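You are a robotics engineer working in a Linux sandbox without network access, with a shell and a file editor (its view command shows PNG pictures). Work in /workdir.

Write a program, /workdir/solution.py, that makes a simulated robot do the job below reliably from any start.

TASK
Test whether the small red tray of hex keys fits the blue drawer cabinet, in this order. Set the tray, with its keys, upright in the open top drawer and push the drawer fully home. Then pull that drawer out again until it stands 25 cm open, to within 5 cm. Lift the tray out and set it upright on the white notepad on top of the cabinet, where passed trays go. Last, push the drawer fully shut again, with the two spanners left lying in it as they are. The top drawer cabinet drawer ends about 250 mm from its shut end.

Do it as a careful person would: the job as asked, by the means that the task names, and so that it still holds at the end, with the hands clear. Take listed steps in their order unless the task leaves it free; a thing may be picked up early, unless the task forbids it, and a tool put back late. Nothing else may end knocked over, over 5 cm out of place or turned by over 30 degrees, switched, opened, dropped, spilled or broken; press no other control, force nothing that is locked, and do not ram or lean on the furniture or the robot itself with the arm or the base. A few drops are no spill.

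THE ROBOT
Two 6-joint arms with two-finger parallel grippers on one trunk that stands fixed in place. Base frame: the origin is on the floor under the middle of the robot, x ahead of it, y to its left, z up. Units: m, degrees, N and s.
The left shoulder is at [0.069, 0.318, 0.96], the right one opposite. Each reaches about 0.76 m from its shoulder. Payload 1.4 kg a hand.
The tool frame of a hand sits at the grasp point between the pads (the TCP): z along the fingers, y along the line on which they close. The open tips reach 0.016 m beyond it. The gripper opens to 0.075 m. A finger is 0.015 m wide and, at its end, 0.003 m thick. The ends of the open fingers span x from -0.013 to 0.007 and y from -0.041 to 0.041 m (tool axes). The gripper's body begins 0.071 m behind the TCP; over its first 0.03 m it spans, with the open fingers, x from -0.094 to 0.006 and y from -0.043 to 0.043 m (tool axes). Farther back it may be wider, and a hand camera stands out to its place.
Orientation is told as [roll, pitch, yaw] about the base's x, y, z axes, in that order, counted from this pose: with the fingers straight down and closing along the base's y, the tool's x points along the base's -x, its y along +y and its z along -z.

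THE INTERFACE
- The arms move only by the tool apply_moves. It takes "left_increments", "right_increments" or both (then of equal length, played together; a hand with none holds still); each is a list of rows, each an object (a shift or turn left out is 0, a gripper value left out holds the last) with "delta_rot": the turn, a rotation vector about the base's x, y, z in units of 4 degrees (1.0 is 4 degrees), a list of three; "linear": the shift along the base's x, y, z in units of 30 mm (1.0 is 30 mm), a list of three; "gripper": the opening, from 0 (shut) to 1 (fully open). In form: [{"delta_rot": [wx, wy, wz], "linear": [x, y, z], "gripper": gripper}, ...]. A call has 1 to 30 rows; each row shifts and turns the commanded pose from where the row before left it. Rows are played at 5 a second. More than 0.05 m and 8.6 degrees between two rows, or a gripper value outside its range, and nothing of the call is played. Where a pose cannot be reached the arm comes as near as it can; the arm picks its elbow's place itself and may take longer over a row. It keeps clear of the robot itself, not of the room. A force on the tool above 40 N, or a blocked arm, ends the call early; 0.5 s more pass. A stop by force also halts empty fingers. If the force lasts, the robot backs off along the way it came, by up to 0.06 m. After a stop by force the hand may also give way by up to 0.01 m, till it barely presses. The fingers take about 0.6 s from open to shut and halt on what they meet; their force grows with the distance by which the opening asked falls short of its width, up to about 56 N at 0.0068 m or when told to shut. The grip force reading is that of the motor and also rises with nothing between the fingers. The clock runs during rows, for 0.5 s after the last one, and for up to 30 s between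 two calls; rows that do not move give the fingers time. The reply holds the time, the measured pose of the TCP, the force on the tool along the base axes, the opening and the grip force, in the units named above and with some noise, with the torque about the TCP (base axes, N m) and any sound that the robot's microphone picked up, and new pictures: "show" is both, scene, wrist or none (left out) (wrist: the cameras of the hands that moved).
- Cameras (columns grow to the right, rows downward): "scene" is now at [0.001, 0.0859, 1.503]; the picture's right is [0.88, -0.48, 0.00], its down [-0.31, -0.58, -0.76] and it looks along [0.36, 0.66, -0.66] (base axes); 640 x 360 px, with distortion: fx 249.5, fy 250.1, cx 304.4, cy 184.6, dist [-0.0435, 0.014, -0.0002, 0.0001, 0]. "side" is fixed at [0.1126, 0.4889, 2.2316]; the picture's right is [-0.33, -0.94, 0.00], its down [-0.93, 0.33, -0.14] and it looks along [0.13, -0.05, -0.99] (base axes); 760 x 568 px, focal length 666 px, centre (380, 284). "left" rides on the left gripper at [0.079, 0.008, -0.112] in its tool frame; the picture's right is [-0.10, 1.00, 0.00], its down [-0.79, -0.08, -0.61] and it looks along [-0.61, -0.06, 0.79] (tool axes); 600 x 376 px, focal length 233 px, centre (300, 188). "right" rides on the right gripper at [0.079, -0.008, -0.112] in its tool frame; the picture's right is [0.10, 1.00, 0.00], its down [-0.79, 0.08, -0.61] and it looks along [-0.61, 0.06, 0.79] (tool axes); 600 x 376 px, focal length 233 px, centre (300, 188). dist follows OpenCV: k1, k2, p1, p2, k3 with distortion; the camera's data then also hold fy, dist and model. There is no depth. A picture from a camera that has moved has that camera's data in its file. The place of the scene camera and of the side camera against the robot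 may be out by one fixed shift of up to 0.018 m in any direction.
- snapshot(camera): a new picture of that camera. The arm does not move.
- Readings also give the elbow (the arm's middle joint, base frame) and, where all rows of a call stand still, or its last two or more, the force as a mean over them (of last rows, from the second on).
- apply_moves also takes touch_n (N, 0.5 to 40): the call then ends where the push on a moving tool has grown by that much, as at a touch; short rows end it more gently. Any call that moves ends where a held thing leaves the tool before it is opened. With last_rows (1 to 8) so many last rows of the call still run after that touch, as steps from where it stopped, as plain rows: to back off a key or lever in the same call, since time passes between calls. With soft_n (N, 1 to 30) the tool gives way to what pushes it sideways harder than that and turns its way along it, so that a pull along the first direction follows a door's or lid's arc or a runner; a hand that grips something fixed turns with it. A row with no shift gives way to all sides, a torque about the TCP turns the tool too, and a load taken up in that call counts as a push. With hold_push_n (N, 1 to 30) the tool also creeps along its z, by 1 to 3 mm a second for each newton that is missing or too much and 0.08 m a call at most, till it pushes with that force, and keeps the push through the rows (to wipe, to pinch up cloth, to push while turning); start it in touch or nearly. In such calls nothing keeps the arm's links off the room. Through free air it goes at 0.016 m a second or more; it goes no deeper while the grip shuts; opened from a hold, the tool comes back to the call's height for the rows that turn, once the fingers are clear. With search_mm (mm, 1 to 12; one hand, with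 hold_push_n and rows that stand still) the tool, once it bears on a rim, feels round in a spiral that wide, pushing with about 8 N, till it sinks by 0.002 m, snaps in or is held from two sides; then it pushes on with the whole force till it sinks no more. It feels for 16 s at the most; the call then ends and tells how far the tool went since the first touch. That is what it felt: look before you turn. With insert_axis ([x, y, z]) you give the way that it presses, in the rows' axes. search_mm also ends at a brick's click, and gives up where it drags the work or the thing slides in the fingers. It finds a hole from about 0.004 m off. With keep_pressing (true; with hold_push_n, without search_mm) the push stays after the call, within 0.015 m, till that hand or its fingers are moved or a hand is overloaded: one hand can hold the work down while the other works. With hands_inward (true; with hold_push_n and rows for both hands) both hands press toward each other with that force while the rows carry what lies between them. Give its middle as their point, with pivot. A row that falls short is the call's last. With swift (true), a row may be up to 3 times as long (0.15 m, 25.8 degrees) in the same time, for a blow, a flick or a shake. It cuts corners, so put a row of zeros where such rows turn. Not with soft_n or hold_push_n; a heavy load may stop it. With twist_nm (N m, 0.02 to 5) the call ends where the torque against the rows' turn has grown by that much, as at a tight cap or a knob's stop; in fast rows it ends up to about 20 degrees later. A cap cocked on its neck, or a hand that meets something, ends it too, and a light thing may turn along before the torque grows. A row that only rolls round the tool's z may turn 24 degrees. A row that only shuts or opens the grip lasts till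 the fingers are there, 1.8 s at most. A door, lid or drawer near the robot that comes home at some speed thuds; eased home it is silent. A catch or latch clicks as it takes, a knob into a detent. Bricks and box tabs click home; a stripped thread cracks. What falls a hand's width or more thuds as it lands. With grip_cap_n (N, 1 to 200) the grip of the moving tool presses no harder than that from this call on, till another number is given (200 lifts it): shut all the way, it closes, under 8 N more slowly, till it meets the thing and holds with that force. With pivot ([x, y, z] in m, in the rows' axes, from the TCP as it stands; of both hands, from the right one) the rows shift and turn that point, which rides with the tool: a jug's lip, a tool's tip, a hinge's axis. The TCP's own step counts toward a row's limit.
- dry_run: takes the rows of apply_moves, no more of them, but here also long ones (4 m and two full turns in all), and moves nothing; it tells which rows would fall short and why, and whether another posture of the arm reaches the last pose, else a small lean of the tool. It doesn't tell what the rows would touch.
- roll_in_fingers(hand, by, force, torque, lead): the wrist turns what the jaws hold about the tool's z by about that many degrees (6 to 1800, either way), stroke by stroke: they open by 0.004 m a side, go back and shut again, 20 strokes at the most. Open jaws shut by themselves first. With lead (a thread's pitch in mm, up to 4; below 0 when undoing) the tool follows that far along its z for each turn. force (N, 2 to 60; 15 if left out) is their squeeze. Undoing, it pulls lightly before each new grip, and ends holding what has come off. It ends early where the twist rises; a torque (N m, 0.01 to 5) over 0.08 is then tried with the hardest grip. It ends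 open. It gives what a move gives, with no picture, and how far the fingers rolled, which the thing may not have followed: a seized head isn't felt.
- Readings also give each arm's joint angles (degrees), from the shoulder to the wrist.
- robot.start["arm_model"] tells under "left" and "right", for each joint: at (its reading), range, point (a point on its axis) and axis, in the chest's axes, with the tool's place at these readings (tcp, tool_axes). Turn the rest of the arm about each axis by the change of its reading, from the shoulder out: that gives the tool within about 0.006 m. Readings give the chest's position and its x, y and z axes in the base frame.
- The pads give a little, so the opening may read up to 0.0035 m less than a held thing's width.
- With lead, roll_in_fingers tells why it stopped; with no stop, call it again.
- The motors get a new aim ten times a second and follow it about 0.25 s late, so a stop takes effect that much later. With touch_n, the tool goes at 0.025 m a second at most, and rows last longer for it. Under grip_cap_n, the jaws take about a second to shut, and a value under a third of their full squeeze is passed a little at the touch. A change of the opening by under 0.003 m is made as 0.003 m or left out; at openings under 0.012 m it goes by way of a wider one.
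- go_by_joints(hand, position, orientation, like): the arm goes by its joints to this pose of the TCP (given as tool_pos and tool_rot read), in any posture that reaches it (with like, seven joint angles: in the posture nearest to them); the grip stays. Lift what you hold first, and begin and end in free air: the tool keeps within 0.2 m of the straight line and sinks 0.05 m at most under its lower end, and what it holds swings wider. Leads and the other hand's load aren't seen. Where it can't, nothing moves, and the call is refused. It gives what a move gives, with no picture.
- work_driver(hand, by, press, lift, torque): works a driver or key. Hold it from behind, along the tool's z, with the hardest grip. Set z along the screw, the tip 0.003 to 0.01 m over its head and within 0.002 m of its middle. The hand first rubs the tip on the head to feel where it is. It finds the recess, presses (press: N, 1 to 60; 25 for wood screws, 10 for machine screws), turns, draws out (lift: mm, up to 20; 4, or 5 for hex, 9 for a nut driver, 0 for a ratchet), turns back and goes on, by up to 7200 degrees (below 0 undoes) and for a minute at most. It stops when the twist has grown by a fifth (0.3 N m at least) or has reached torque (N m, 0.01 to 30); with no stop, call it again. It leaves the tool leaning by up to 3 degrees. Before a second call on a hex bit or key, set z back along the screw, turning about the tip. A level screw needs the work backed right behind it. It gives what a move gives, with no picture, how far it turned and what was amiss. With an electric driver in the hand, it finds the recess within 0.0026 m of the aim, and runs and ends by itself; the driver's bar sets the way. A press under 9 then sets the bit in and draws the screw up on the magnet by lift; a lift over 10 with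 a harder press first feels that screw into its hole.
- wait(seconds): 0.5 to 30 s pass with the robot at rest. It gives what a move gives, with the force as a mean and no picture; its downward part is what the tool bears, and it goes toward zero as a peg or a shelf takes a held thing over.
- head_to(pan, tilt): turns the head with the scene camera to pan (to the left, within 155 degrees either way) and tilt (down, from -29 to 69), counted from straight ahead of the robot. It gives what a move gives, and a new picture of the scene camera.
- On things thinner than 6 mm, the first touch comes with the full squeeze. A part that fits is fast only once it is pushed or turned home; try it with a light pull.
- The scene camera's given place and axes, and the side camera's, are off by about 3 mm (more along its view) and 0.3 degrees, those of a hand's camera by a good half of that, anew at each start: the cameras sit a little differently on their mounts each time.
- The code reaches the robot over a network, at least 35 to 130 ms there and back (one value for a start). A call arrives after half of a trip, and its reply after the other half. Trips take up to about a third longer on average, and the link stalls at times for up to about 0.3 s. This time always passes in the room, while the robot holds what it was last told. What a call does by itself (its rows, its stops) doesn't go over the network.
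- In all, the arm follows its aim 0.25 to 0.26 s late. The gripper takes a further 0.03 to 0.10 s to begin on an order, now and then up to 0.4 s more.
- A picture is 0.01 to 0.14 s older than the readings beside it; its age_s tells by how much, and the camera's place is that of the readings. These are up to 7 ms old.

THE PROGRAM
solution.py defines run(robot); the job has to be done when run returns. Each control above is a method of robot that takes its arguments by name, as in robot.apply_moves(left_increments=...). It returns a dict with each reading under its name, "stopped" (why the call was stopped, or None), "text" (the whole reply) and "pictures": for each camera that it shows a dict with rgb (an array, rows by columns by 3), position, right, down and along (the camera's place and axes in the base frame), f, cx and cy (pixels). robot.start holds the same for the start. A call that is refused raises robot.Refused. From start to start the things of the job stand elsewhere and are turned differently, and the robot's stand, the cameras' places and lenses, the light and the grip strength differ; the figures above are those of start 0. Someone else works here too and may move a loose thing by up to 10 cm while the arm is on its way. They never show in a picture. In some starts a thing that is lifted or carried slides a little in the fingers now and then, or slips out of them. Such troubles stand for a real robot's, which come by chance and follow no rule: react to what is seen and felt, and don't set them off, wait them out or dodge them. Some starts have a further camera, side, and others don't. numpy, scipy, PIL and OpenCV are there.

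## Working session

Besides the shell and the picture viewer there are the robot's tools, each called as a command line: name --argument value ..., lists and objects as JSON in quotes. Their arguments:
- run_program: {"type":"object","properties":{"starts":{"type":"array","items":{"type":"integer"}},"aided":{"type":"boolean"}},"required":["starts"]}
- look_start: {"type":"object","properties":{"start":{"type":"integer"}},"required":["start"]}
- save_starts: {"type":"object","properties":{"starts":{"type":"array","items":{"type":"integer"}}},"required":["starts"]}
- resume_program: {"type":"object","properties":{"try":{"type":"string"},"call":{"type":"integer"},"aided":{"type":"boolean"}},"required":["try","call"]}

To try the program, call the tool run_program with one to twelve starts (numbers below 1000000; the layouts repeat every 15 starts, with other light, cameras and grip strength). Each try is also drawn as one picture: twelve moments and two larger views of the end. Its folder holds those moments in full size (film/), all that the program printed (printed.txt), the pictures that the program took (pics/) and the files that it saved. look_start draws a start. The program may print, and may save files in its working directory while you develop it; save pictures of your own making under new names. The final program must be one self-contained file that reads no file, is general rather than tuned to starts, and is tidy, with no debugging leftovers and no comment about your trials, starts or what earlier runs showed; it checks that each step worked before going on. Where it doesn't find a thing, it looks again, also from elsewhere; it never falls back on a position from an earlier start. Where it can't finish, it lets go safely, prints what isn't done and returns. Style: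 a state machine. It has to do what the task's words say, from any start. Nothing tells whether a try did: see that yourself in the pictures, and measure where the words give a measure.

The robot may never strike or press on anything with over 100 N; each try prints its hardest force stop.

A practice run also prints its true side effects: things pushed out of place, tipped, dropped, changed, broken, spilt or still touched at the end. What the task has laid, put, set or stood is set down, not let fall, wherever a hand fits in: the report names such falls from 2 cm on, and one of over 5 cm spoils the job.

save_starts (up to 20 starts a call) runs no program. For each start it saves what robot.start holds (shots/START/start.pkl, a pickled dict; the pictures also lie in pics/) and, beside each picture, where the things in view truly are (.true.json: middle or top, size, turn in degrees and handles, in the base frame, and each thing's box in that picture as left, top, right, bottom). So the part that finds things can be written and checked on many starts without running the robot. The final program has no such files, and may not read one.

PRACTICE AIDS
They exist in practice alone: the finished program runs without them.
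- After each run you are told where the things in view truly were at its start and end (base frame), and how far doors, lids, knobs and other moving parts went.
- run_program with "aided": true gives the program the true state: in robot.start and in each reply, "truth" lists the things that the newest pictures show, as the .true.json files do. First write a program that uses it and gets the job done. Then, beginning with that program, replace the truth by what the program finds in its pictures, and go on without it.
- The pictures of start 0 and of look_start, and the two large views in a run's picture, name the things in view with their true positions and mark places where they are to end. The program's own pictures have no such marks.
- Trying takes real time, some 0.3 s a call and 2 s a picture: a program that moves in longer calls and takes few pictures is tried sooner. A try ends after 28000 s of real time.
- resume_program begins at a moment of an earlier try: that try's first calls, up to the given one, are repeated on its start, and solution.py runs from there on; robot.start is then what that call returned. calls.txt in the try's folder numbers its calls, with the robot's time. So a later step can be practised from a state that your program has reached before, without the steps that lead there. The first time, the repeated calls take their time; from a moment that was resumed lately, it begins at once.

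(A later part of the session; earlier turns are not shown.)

```bash
cd /workdir; cat > dev/mont.py <<'E'
import sys,cv2,numpy as np
out=sys.argv[1]; cols=int(sys.argv[2]); sc=float(sys.argv[3]); fs=sys.argv[4:]
ims=[]
for f in fs:
    i=cv2.imread(f)
    if i is None: continue
    i=cv2.resize(i,None,fx=sc,fy=sc,interpolation=cv2.INTER_AREA if sc<1 else cv2.INTER_CUBIC)
    cv2.putText(i,f[-32:],(3,12),0,0.4,(0,255,255),1); ims.append(i)
h=max(i.shape[0] for i in ims); w=max(i.shape[1] for i in ims)
rows=(len(ims)+cols-1)//cols
M=np.zeros((rows*h,cols*w,3),np.uint8)
for k,i in enumerate(ims): M[k//cols*h:k//cols*h+i.shape[0],k%cols*w:k%cols*w+i.shape[1]]=i
cv2.imwrite(out,M)
E
python3 dev/mont.py dev/m1.png 3 1 $(for s in 0 1 2 3 4 5 6 7 8 9 10 11 12 14; do echo shots/$s/pics/000_scene.png; done)
python3 dev/mont.py dev/m2.png 4 0.65 $(for s in 0 1 2 3 4 5 6 7 8 9 10 11 12 14; do echo shots/$s/pics/000_side.png; done)
```

```text
(no output)
```

View /workdir/dev/m1.png

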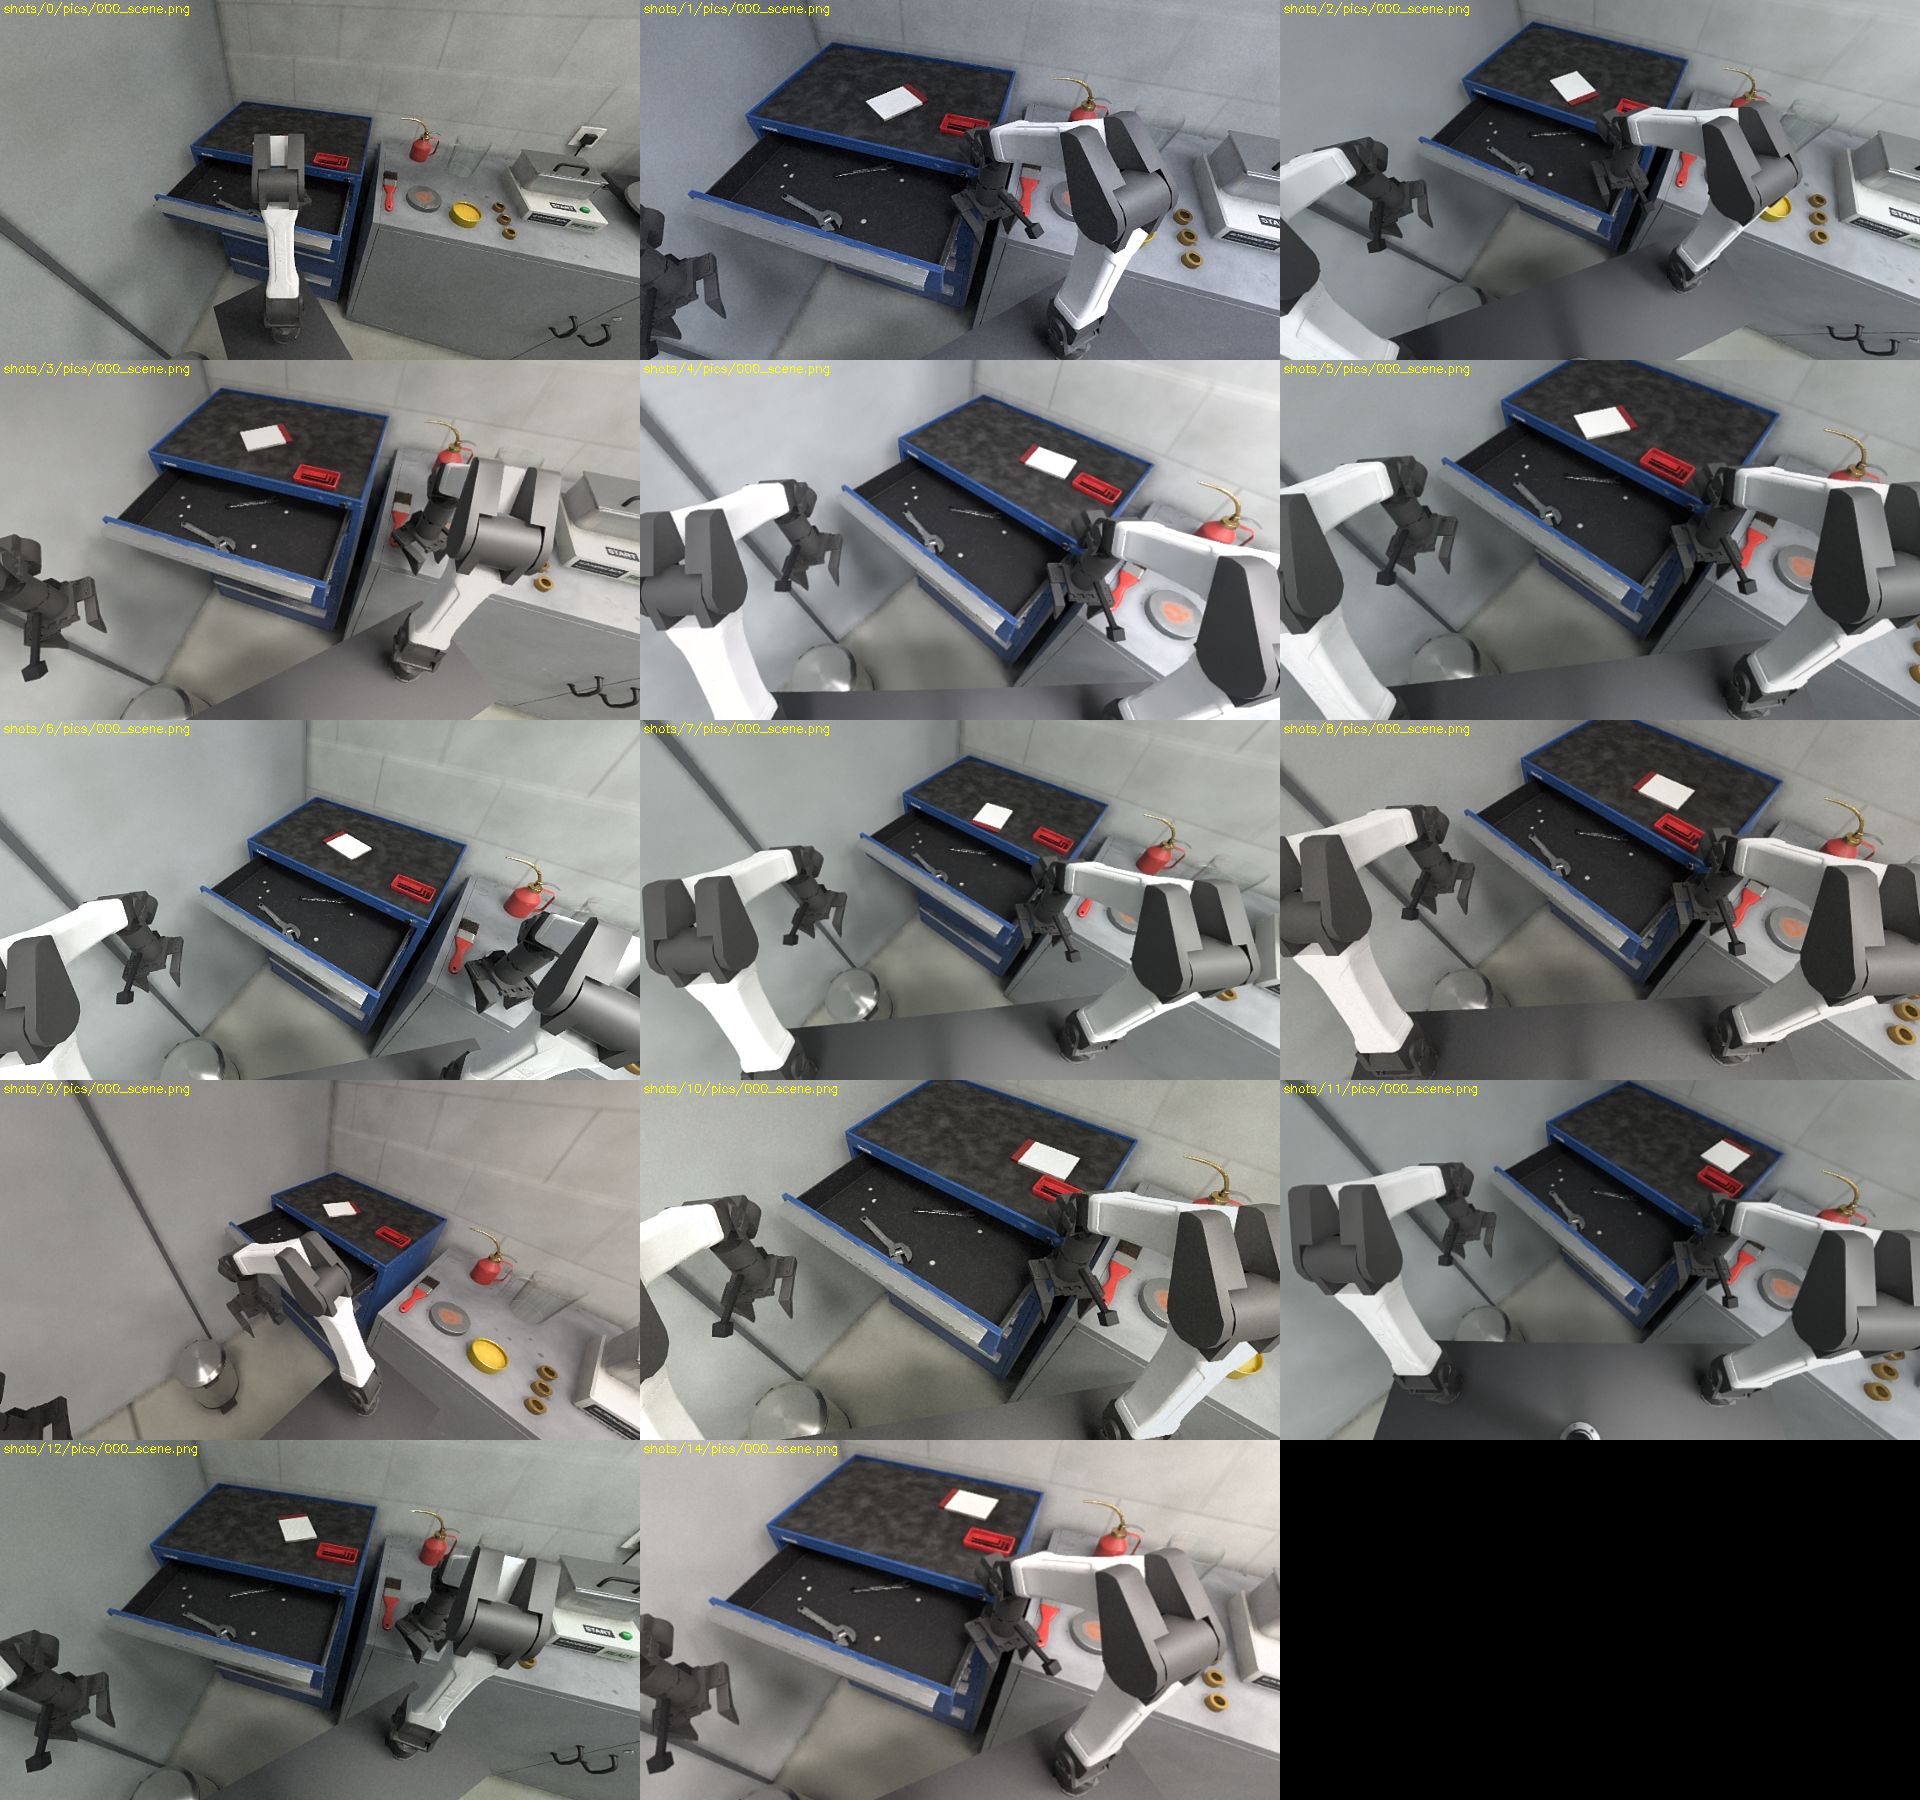

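View /workdir/dev/m2.png

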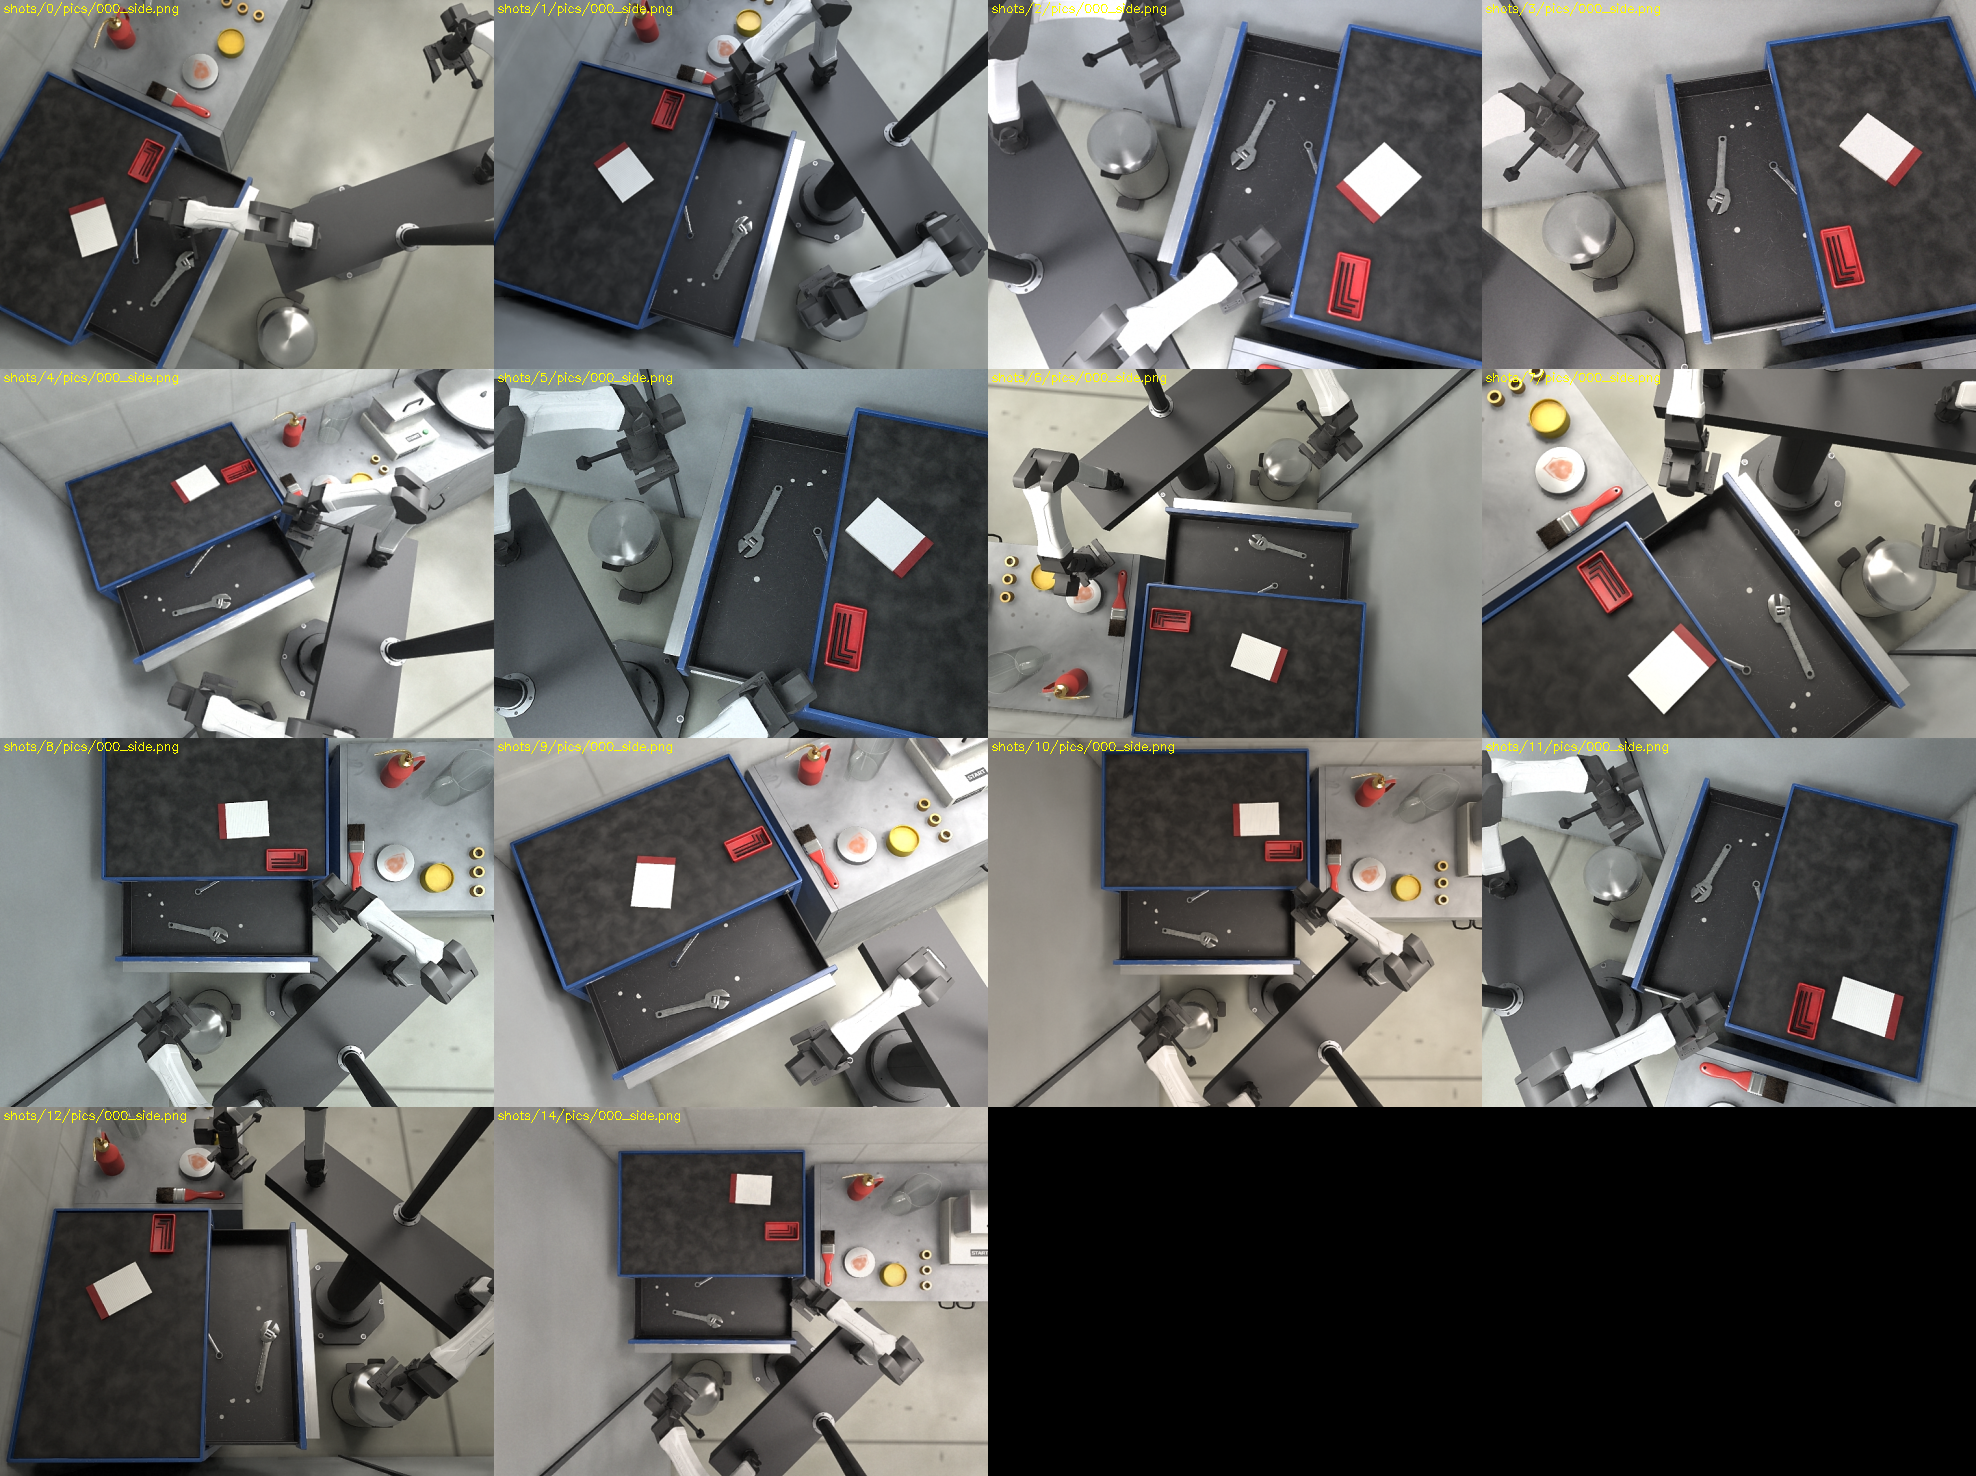

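```bash
cd /workdir; python3 - <<'E'
import cv2,numpy as np
def crop(f,x0,y0,x1,y1,s): return cv2.resize(cv2.imread(f)[y0:y1,x0:x1],None,fx=s,fy=s,interpolation=cv2.INTER_CUBIC)
a=crop('shots/1/pics/000_scene.png',220,210,360,320,5)
b=crop('shots/6/pics/000_scene.png',310,210,450,320,5)
c=crop('shots/10/pics/000_scene.png',300,210,440,320,5)
d=crop('shots/5/pics/000_side.png',470,350,610,460,5)
cv2.imwrite('dev/z.png',np.vstack([np.hstack([a,b]),np.hstack([c,d])]))
E
python3 dev/mont.py dev/m3.png 3 1 $(for s in 1 2 3 7 9 12; do echo shots/$s/pics/000_right.png; done) shots/1/pics/000_left.png shots/0/pics/000_left.png shots/7/pics/000_left.png
```

```text
(no output)
```

View /workdir/dev/z.png

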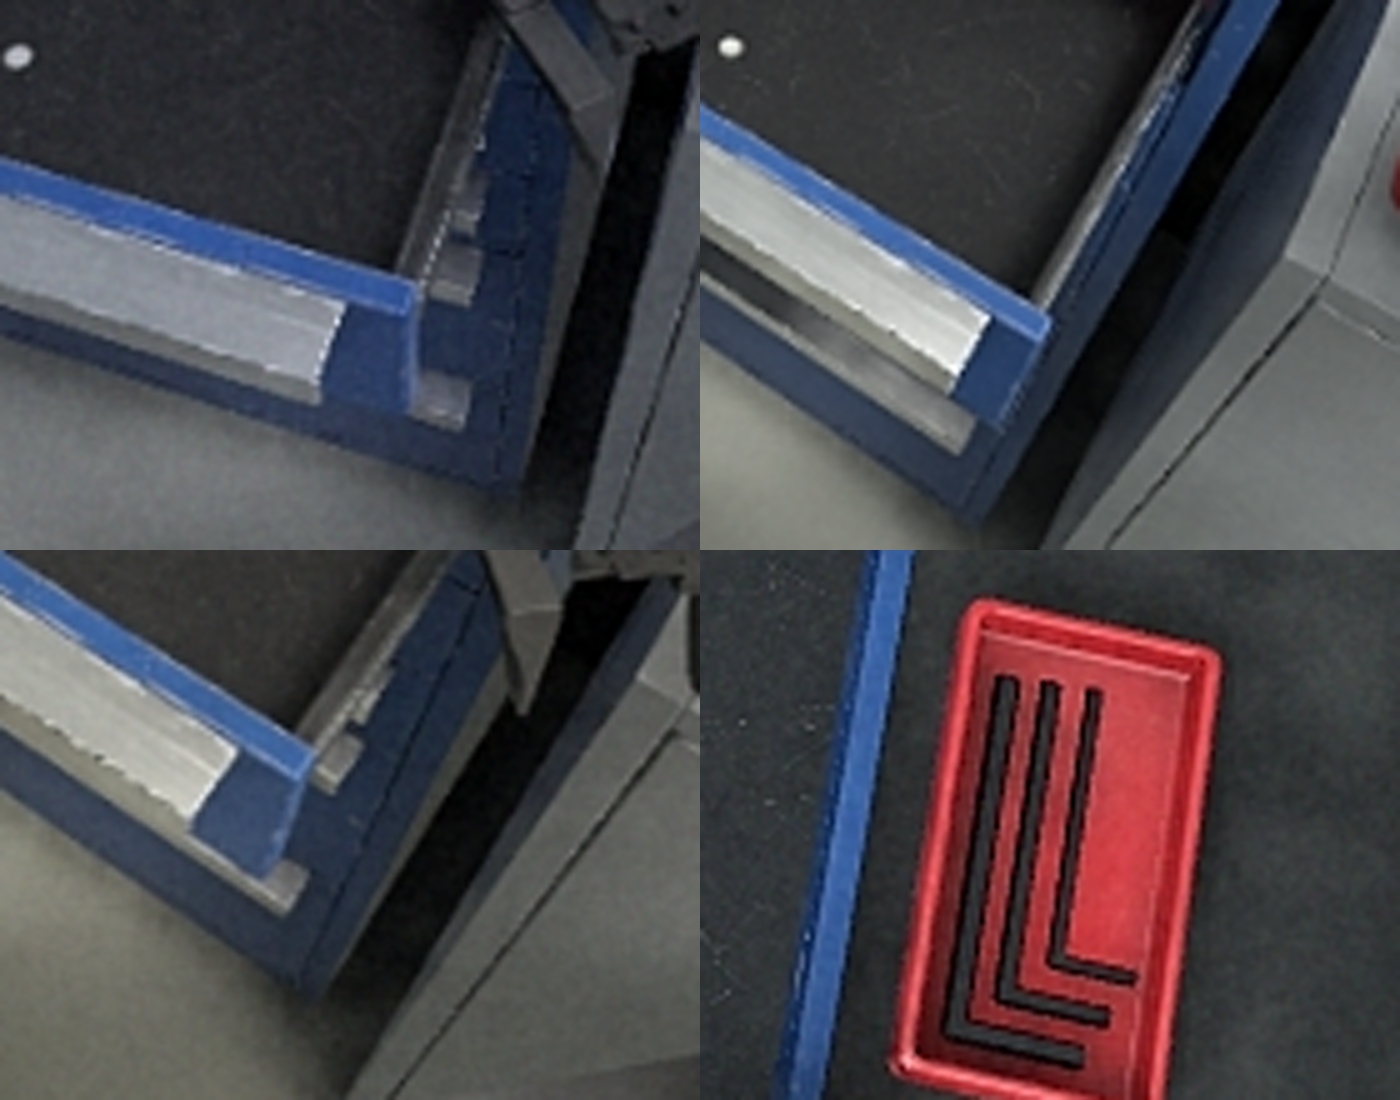

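View /workdir/dev/m3.png

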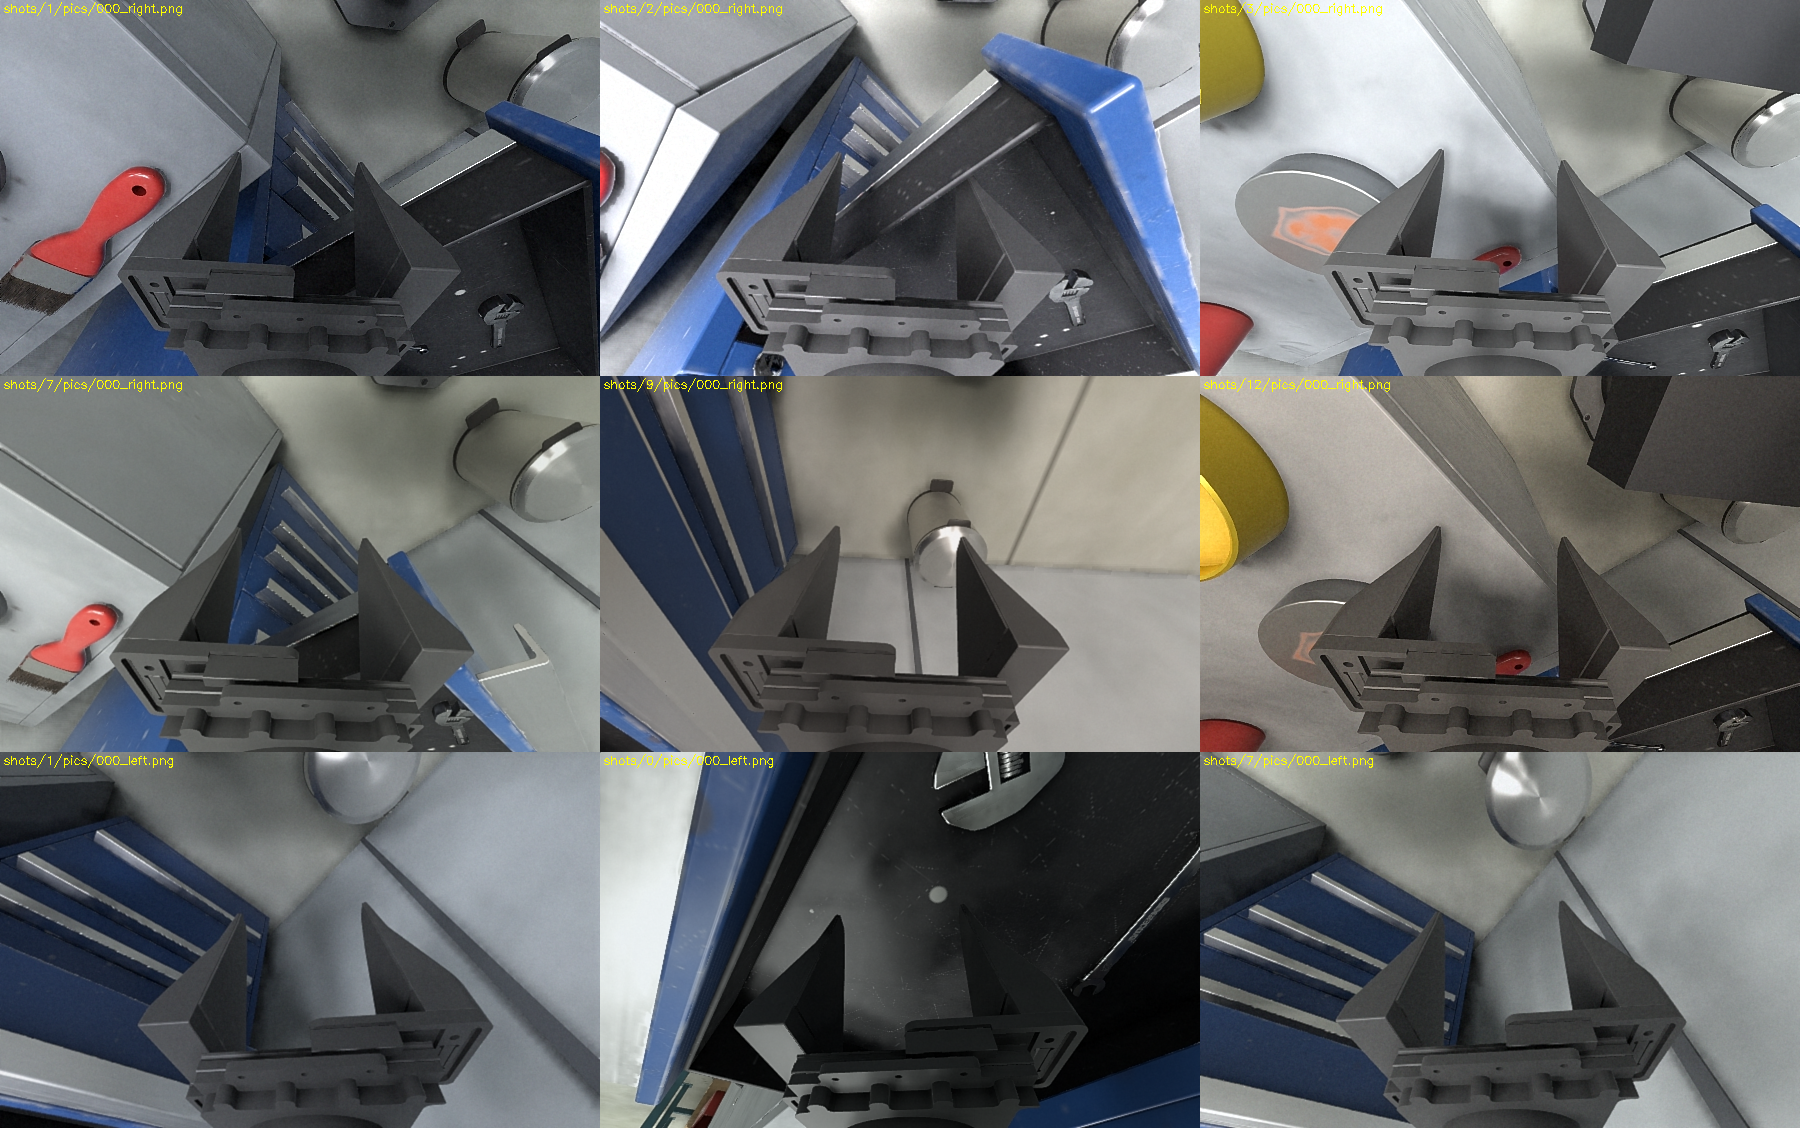

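```bash
cd /workdir; python3 - <<'E'
import cv2,numpy as np
def crop(f,x0,y0,x1,y1,s): return cv2.resize(cv2.imread(f)[y0:y1,x0:x1],None,fx=s,fy=s,interpolation=cv2.INTER_CUBIC)
a=crop('shots/7/pics/000_right.png',380,160,600,376,4)
cv2.imwrite('dev/z.png',a)
E
python3 - <<'E'
import pickle,numpy as np
for s in range(15):
    try: d=pickle.load(open(f'/workdir/shots/{s}/start.pkl','rb'))
    except: continue
    p=d['pictures']
    print(s,'scene',p['scene']['position'],p['scene']['f'],p['scene'].get('dist'),'| side',p['side']['position'],p['side']['f'],p['side'].get('dist'),p['side']['rgb'].shape,'| hand',p['left']['f'],p['left'].get('dist'),p['left']['rgb'].shape, d['right_joint angles'])
E
```

```text
0 scene [1.000e-03 8.590e-02 1.503e+00] 249.5 [-0.0435  0.014  -0.0002  0.0001  0.    ] | side [0.1126 0.4889 2.2316] 666.3 None (568, 760, 3) | hand 233.1 None (376, 600, 3) [-0.1, 26.8, 0.0, 93.2, 59.6, 90.4, -0.3]
1 scene [ 0.033  -0.041   1.4888] 309.0 [-0.0435  0.014  -0.0002  0.0001  0.    ] | side [0.6262 0.1572 1.8923] 526.9 None (568, 760, 3) | hand 233.1 None (376, 600, 3) [-0.3, 7.9, 0.0, 118.2, 53.3, 89.7, -0.3]
2 scene [ 0.0287 -0.027   1.4776] 248.7 [-0.0435  0.014  -0.0002  0.0001  0.    ] | side [ 0.2924 -0.339   1.883 ] 712.9 None (568, 760, 3) | hand 233.1 None (376, 600, 3) [10.8, 7.6, 0.0, 118.7, 54.0, 89.8, 13.6]
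3 scene [ 0.0303 -0.0371  1.4836] 281.1 [-0.0435  0.014  -0.0002  0.0001  0.    ] | side [ 0.2809 -0.2731  1.9552] 750.6 None (568, 760, 3) | hand 233.1 None (376, 600, 3) [-44.1, 7.2, 0.0, 117.9, 53.8, 89.7, -44.0]
4 scene [ 0.0405 -0.0016  1.4856] 282.3 [-0.0435  0.014  -0.0002  0.0001  0.    ] | side [0.3779 0.2167 1.8687] 454.3 None (568, 760, 3) | hand 233.1 None (376, 600, 3) [0.3, 8.1, 0.0, 118.4, 53.7, 89.6, -0.2]
5 scene [ 0.0344 -0.0097  1.4793] 306.8 [-0.0435  0.014  -0.0002  0.0001  0.    ] | side [ 0.314  -0.31    1.8727] 730.6 None (568, 760, 3) | hand 233.1 None (376, 600, 3) [-0.3, 7.9, 0.0, 118.3, 53.4, 89.6, -0.2]
6 scene [ 0.0455 -0.0144  1.494 ] 257.9 [-0.0435  0.014  -0.0002  0.0001  0.    ] | side [ 0.5647 -0.188   1.992 ] 508.4 None (568, 760, 3) | hand 233.1 None (376, 600, 3) [-48.6, 6.3, 0.0, 119.0, 53.6, 90.4, -49.0]
7 scene [ 0.0368 -0.0083  1.4818] 238.6 [-0.0435  0.014  -0.0002  0.0001  0.    ] | side [ 0.7259 -0.1542  1.9644] 734.9 None (568, 760, 3) | hand 233.1 None (376, 600, 3) [0.2, 8.0, 0.0, 118.4, 53.5, 90.4, -0.2]
8 scene [ 0.032  -0.0044  1.4763] 282.0 [-0.0435  0.014  -0.0002  0.0001  0.    ] | side [ 0.4733 -0.0852  1.9343] 502.0 None (568, 760, 3) | hand 233.1 None (376, 600, 3) [-0.3, 8.0, 0.0, 118.4, 53.7, 89.6, -0.3]
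9 scene [ 0.0268 -0.0627  1.4998] 232.3 [-0.0435  0.014  -0.0002  0.0001  0.    ] | side [ 0.6377 -0.2572  2.1238] 712.8 None (568, 760, 3) | hand 233.1 None (376, 600, 3) [11.8, 26.4, 0.0, 93.7, 59.5, 89.5, 11.7]
10 scene [ 0.0366 -0.0133  1.4822] 325.5 [-0.0435  0.014  -0.0002  0.0001  0.    ] | side [ 0.4918 -0.0897  1.9312] 458.9 None (568, 760, 3) | hand 233.1 None (376, 600, 3) [0.3, 7.9, 0.0, 118.5, 53.1, 89.5, -0.4]
11 scene [2.9600e-02 7.0000e-04 1.4739e+00] 246.8 [-0.0435  0.014  -0.0002  0.0001  0.    ] | side [ 0.4167 -0.3603  1.9374] 619.8 None (568, 760, 3) | hand 233.1 None (376, 600, 3) [0.3, 8.1, 0.0, 118.4, 53.6, 89.6, -0.2]
12 scene [ 0.0293 -0.0395  1.4838] 261.5 [-0.0435  0.014  -0.0002  0.0001  0.    ] | side [0.7672 0.094  1.9398] 587.6 None (568, 760, 3) | hand 233.1 None (376, 600, 3) [-50.6, 7.0, 0.0, 119.4, 54.1, 90.4, -50.6]
14 scene [ 0.0325 -0.0328  1.4839] 313.0 [-0.0435  0.014  -0.0002  0.0001  0.    ] | side [ 0.5203 -0.1257  1.9637] 426.6 None (568, 760, 3) | hand 233.1 None (376, 600, 3) [0.3, 8.1, 0.0, 118.4, 53.9, 89.7, -0.1]
```

View /workdir/dev/z.png

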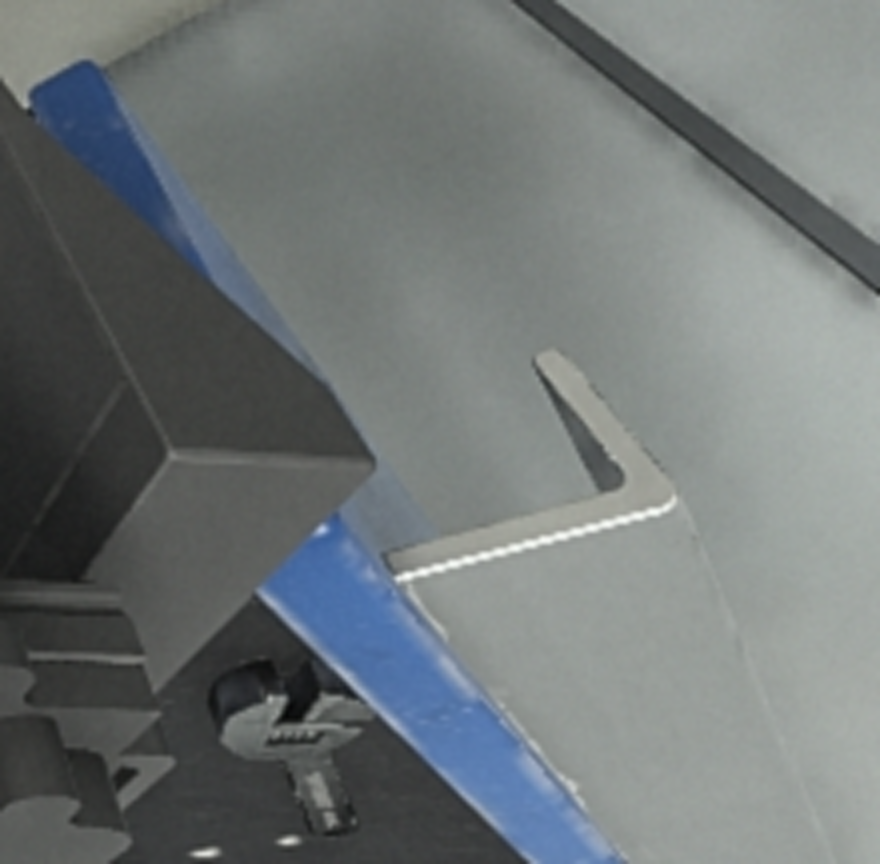

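save_starts --starts '[15,16,17,18,19,20,21,22,23,24,25,26,27,28,29,43,58]'

```text
shots/15: start.pkl, pics/000_scene.true.json, pics/000_right.true.json, pics/000_left.true.json, pics/000_side.true.json
shots/16: start.pkl, pics/000_scene.true.json, pics/000_right.true.json, pics/000_left.true.json, pics/000_side.true.json
shots/17: start.pkl, pics/000_scene.true.json, pics/000_right.true.json, pics/000_left.true.json, pics/000_side.true.json
shots/18: start.pkl, pics/000_scene.true.json, pics/000_right.true.json, pics/000_left.true.json, pics/000_side.true.json
shots/19: start.pkl, pics/000_scene.true.json, pics/000_right.true.json, pics/000_left.true.json, pics/000_side.true.json
shots/20: start.pkl, pics/000_scene.true.json, pics/000_right.true.json, pics/000_left.true.json, pics/000_side.true.json
shots/21: start.pkl, pics/000_scene.true.json, pics/000_right.true.json, pics/000_left.true.json, pics/000_side.true.json
shots/22: start.pkl, pics/000_scene.true.json, pics/000_right.true.json, pics/000_left.true.json, pics/000_side.true.json
shots/23: start.pkl, pics/000_scene.true.json, pics/000_right.true.json, pics/000_left.true.json, pics/000_side.true.json
shots/24: start.pkl, pics/000_scene.true.json, pics/000_right.true.json, pics/000_left.true.json, pics/000_side.true.json
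shots/25: start.pkl, pics/000_scene.true.json, pics/000_right.true.json, pics/000_left.true.json, pics/000_side.true.json
shots/26: start.pkl, pics/000_scene.true.json, pics/000_right.true.json, pics/000_left.true.json, pics/000_side.true.json
shots/27: start.pkl, pics/000_scene.true.json, pics/000_right.true.json, pics/000_left.true.json, pics/000_side.true.json
start 28: the simulator could not run this start; take another
shots/29: start.pkl, pics/000_scene.true.json, pics/000_right.true.json, pics/000_left.true.json, pics/000_side.true.json
start 43: the simulator could not run this start; take another
start 58: the simulator could not run this start; take another
```

```bash
cd /workdir; cat > dev/summ2.py <<'E'
import pickle,json,glob,sys,os,numpy as np
def truth(s):
    T={}
    for f in glob.glob(f'shots/{s}/pics/*.true.json'):
        for t in json.load(open(f))['things']: T[t['name']]=t
    return T
if __name__=='__main__':
  for s in sorted(int(x) for x in os.listdir('shots')):
    if not os.path.exists(f'shots/{s}/start.pkl'): continue
    d=pickle.load(open(f'shots/{s}/start.pkl','rb'))
    T=truth(s)
    ins=T['top drawer cabinet drawer inside']; dr=T['top drawer cabinet drawer']
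    a=np.radians(ins['yaw']); u=np.array([np.cos(a),np.sin(a)]); v=np.array([-np.sin(a),np.cos(a)])
    o=np.array(dr['handles'][0][:2])+v*dr['now']
    loc=lambda p:(np.round([(np.array(p[:2])-o)@u,(np.array(p[:2])-o)@v],3)).tolist()
    print(s,list(d['pictures'])[3:],'yaw',ins['yaw'],'now',dr['now'],'tray',loc(T['hex key tray']['centre']),T['hex key tray']['yaw']-ins['yaw'],'pad',loc(T['notepad']['centre']),(T['notepad']['yaw']-ins['yaw'])%360,'adj',loc(T['adjustable spanner']['centre']),'sp',loc(T['spanner']['centre']) if 'spanner' in T else None,'Lsh',loc([0.06,0.3]),'Rsh',loc([.06,-.3]),'L',loc(d['left_tool_pos']),'R',loc(d['right_tool_pos']))
E
python3 dev/summ2.py
```

```text
0 ['side'] yaw -45.0 now 0.25 tray [0.221, 0.087] 0.0 pad [-0.021, 0.14] 314.0 adj [-0.071, -0.124] sp [-0.006, 0.048] Lsh [0.23, -0.452] Rsh [0.654, -0.876] L [0.09, -0.13] R [0.895, -0.638]
1 ['side'] yaw -135.0 now 0.25 tray [0.255, 0.168] 0.0 pad [0.038, 0.227] 325.0 adj [-0.07, -0.123] sp [-0.005, 0.048] Lsh [0.146, -0.676] Rsh [0.57, -0.251] L [-0.093, -0.436] R [0.395, -0.076]
2 ['side'] yaw -135.0 now 0.2499 tray [0.255, 0.133] 0.0 pad [0.029, 0.158] 236.0 adj [-0.069, -0.124] sp [-0.005, 0.048] Lsh [0.095, -0.676] Rsh [0.52, -0.252] L [-0.141, -0.437] R [0.311, -0.124]
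3 ['side'] yaw -135.0 now 0.25 tray [0.197, 0.087] 0.0 pad [-0.023, 0.231] 309.0 adj [-0.07, -0.123] sp None Lsh [0.095, -0.726] Rsh [0.52, -0.302] L [-0.145, -0.485] R [0.546, -0.04]
4 ['side'] yaw -135.0 now 0.25 tray [0.255, 0.251] 0.0 pad [0.089, 0.275] 98.0 adj [-0.07, -0.123] sp [-0.005, 0.048] Lsh [0.146, -0.676] Rsh [0.57, -0.251] L [-0.095, -0.436] R [0.395, -0.08]
5 ['side'] yaw -135.0 now 0.25 tray [0.19, 0.087] 0.0 pad [-0.036, 0.145] 328.0 adj [-0.07, -0.123] sp [-0.005, 0.048] Lsh [0.146, -0.676] Rsh [0.57, -0.251] L [-0.092, -0.437] R [0.395, -0.077]
6 ['side'] yaw -135.0 now 0.25 tray [0.255, 0.137] 0.0 pad [-0.025, 0.229] 75.0 adj [-0.07, -0.123] sp None Lsh [0.095, -0.726] Rsh [0.52, -0.302] L [-0.145, -0.488] R [0.57, -0.045]
7 ['side'] yaw -135.0 now 0.25 tray [0.255, 0.141] 0.0 pad [0.028, 0.128] 189.0 adj [-0.069, -0.124] sp None Lsh [0.146, -0.776] Rsh [0.57, -0.352] L [-0.092, -0.535] R [0.396, -0.177]
8 ['side'] yaw -135.0 now 0.25 tray [0.217, 0.087] 0.0 pad [0.09, 0.209] 93.0 adj [-0.07, -0.123] sp [-0.005, 0.048] Lsh [0.146, -0.676] Rsh [0.57, -0.251] L [-0.093, -0.436] R [0.397, -0.077]
9 ['side'] yaw -180.0 now 0.25 tray [0.255, 0.195] 360.0 pad [-0.024, 0.208] 331.0 adj [-0.07, -0.124] sp None Lsh [0.54, -0.906] Rsh [0.54, -0.306] L [0.203, -0.904] R [0.211, -0.385]
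10 ['side'] yaw -135.0 now 0.25 tray [0.255, 0.154] 0.0 pad [0.166, 0.26] 92.0 adj [-0.07, -0.123] sp [-0.005, 0.048] Lsh [0.146, -0.676] Rsh [0.57, -0.251] L [-0.093, -0.437] R [0.394, -0.078]
11 ['side'] yaw -135.0 now 0.25 tray [0.255, 0.207] 0.0 pad [0.207, 0.348] 357.0 adj [-0.07, -0.123] sp [-0.005, 0.048] Lsh [0.146, -0.676] Rsh [0.57, -0.251] L [-0.094, -0.439] R [0.395, -0.079]
12 ['side'] yaw -135.0 now 0.25 tray [0.255, 0.166] 0.0 pad [0.087, 0.275] 31.0 adj [-0.07, -0.123] sp None Lsh [0.095, -0.726] Rsh [0.52, -0.302] L [-0.143, -0.488] R [0.579, -0.051]
14 ['side'] yaw -135.0 now 0.25 tray [0.255, 0.195] 0.0 pad [0.144, 0.349] 87.0 adj [-0.07, -0.123] sp [-0.005, 0.048] Lsh [0.146, -0.676] Rsh [0.57, -0.251] L [-0.093, -0.441] R [0.396, -0.08]
15 ['side'] yaw -45.0 now 0.25 tray [0.221, 0.087] 0.0 pad [-0.021, 0.14] 314.0 adj [-0.071, -0.124] sp [-0.006, 0.048] Lsh [0.23, -0.452] Rsh [0.654, -0.876] L [0.09, -0.13] R [0.895, -0.638]
16 ['side'] yaw -135.0 now 0.25 tray [0.255, 0.168] 0.0 pad [0.038, 0.227] 325.0 adj [-0.07, -0.123] sp [-0.005, 0.048] Lsh [0.146, -0.676] Rsh [0.57, -0.251] L [-0.093, -0.436] R [0.395, -0.076]
17 ['side'] yaw -135.0 now 0.2498 tray [0.255, 0.133] 0.0 pad [0.029, 0.158] 236.0 adj [-0.069, -0.124] sp [-0.005, 0.048] Lsh [0.095, -0.676] Rsh [0.52, -0.252] L [-0.141, -0.436] R [0.311, -0.124]
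18 ['side'] yaw -135.0 now 0.25 tray [0.197, 0.087] 0.0 pad [-0.023, 0.231] 309.0 adj [-0.07, -0.123] sp None Lsh [0.095, -0.726] Rsh [0.52, -0.302] L [-0.146, -0.485] R [0.547, -0.042]
19 ['side'] yaw -135.0 now 0.25 tray [0.255, 0.251] 0.0 pad [0.089, 0.275] 98.0 adj [-0.07, -0.123] sp [-0.005, 0.048] Lsh [0.146, -0.676] Rsh [0.57, -0.251] L [-0.095, -0.436] R [0.396, -0.078]
20 ['side'] yaw -135.0 now 0.25 tray [0.19, 0.087] 0.0 pad [-0.036, 0.145] 328.0 adj [-0.07, -0.123] sp [-0.005, 0.048] Lsh [0.146, -0.676] Rsh [0.57, -0.251] L [-0.093, -0.437] R [0.396, -0.077]
21 ['side'] yaw -135.0 now 0.25 tray [0.255, 0.137] 0.0 pad [-0.025, 0.229] 75.0 adj [-0.07, -0.123] sp None Lsh [0.095, -0.726] Rsh [0.52, -0.302] L [-0.145, -0.488] R [0.57, -0.045]
22 ['side'] yaw -135.0 now 0.25 tray [0.255, 0.141] 0.0 pad [0.028, 0.128] 189.0 adj [-0.069, -0.124] sp None Lsh [0.146, -0.776] Rsh [0.57, -0.352] L [-0.095, -0.538] R [0.397, -0.177]
23 ['side'] yaw -135.0 now 0.25 tray [0.217, 0.087] 0.0 pad [0.09, 0.209] 93.0 adj [-0.07, -0.123] sp [-0.005, 0.048] Lsh [0.146, -0.676] Rsh [0.57, -0.251] L [-0.093, -0.436] R [0.397, -0.081]
24 ['side'] yaw -180.0 now 0.25 tray [0.255, 0.195] 360.0 pad [-0.024, 0.208] 331.0 adj [-0.07, -0.124] sp None Lsh [0.54, -0.906] Rsh [0.54, -0.306] L [0.202, -0.907] R [0.212, -0.385]
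25 ['side'] yaw -135.0 now 0.25 tray [0.255, 0.154] 0.0 pad [0.166, 0.26] 92.0 adj [-0.07, -0.123] sp [-0.005, 0.048] Lsh [0.146, -0.676] Rsh [0.57, -0.251] L [-0.092, -0.437] R [0.393, -0.078]
26 ['side'] yaw -135.0 now 0.25 tray [0.255, 0.207] 0.0 pad [0.207, 0.348] 357.0 adj [-0.07, -0.123] sp [-0.005, 0.048] Lsh [0.146, -0.676] Rsh [0.57, -0.251] L [-0.092, -0.437] R [0.396, -0.077]
27 ['side'] yaw -135.0 now 0.25 tray [0.255, 0.166] 0.0 pad [0.087, 0.275] 31.0 adj [-0.07, -0.123] sp None Lsh [0.095, -0.726] Rsh [0.52, -0.302] L [-0.141, -0.486] R [0.58, -0.048]
29 ['side'] yaw -135.0 now 0.25 tray [0.255, 0.195] 0.0 pad [0.144, 0.349] 87.0 adj [-0.07, -0.123] sp [-0.005, 0.048] Lsh [0.146, -0.676] Rsh [0.57, -0.251] L [-0.089, -0.438] R [0.396, -0.077]
```

```bash
cd /workdir; cat > dev/common.py <<'E'
import pickle,json,glob,numpy as np,cv2
def truth(s):
    T={}
    for f in glob.glob(f'/workdir/shots/{s}/pics/*.true.json'):
        for t in json.load(open(f))['things']: T[t['name']]=t
    return T
def load(s): return pickle.load(open(f'/workdir/shots/{s}/start.pkl','rb'))
def cabframe(T):
    ins=T['top drawer cabinet drawer inside']; dr=T['top drawer cabinet drawer']
    a=np.radians(ins['yaw']); u=np.array([np.cos(a),np.sin(a),0]); v=np.array([-np.sin(a),np.cos(a),0])
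    o=np.array(dr['handles'][0])*[1,1,0]+v*dr['now']
    return o,np.c_[u,v,[0,0,1]]
def proj(p,X):
    d=np.asarray(X,float)-p['position']
    z=d@p['along']; x=d@p['right']/z; y=d@p['down']/z
    k=p.get('dist')
    if k is not None:
        r2=x*x+y*y; g=1+k[0]*r2+k[1]*r2*r2+k[4]*r2**3
        x,y=x*g+2*k[2]*x*y+k[3]*(r2+2*x*x), y*g+k[2]*(r2+2*y*y)+2*k[3]*x*y
    return np.stack([p['f']*x+p['cx'],p.get('fy',p['f'])*y+p['cy']],-1)
def rect(p,o,R,z,ur,vr,res):
    U,V=np.meshgrid(np.arange(ur[0],ur[1],res),np.arange(vr[1],vr[0],-res))
    X=o+np.stack([U,V,np.full_like(U,z)],-1)@R.T
    m=proj(p,X).astype(np.float32)
    return cv2.remap(p['rgb'],m[...,0]-.5,m[...,1]-.5,cv2.INTER_CUBIC)
E
python3 - <<'E'
import sys; sys.path.insert(0,'dev')
from common import *
ims=[]
for s in (9,3):
    d=load(s);T=truth(s);o,R=cabframe(T)
    im=rect(d['pictures']['side'],o,R,0.96,(-.45,.45),(-.35,.6),0.001)[...,::-1].copy()
    for u in np.arange(-.4,.41,.1):
        for v in np.arange(-.3,.6,.1): cv2.drawMarker(im,(int(round((u+.45)*1000)),int(round((.6-v)*1000))),(0,255,0),0,7)
    for n in('hex key tray','notepad'):
        c=(np.array(T[n]['centre'])-o)@R; cv2.drawMarker(im,(int(round((c[0]+.45)*1000)),int(round((.6-c[1])*1000))),(255,0,255),0,15)
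    ims.append(im)
cv2.imwrite('dev/z.png',np.hstack(ims))
E
```

```text
(no output)
```

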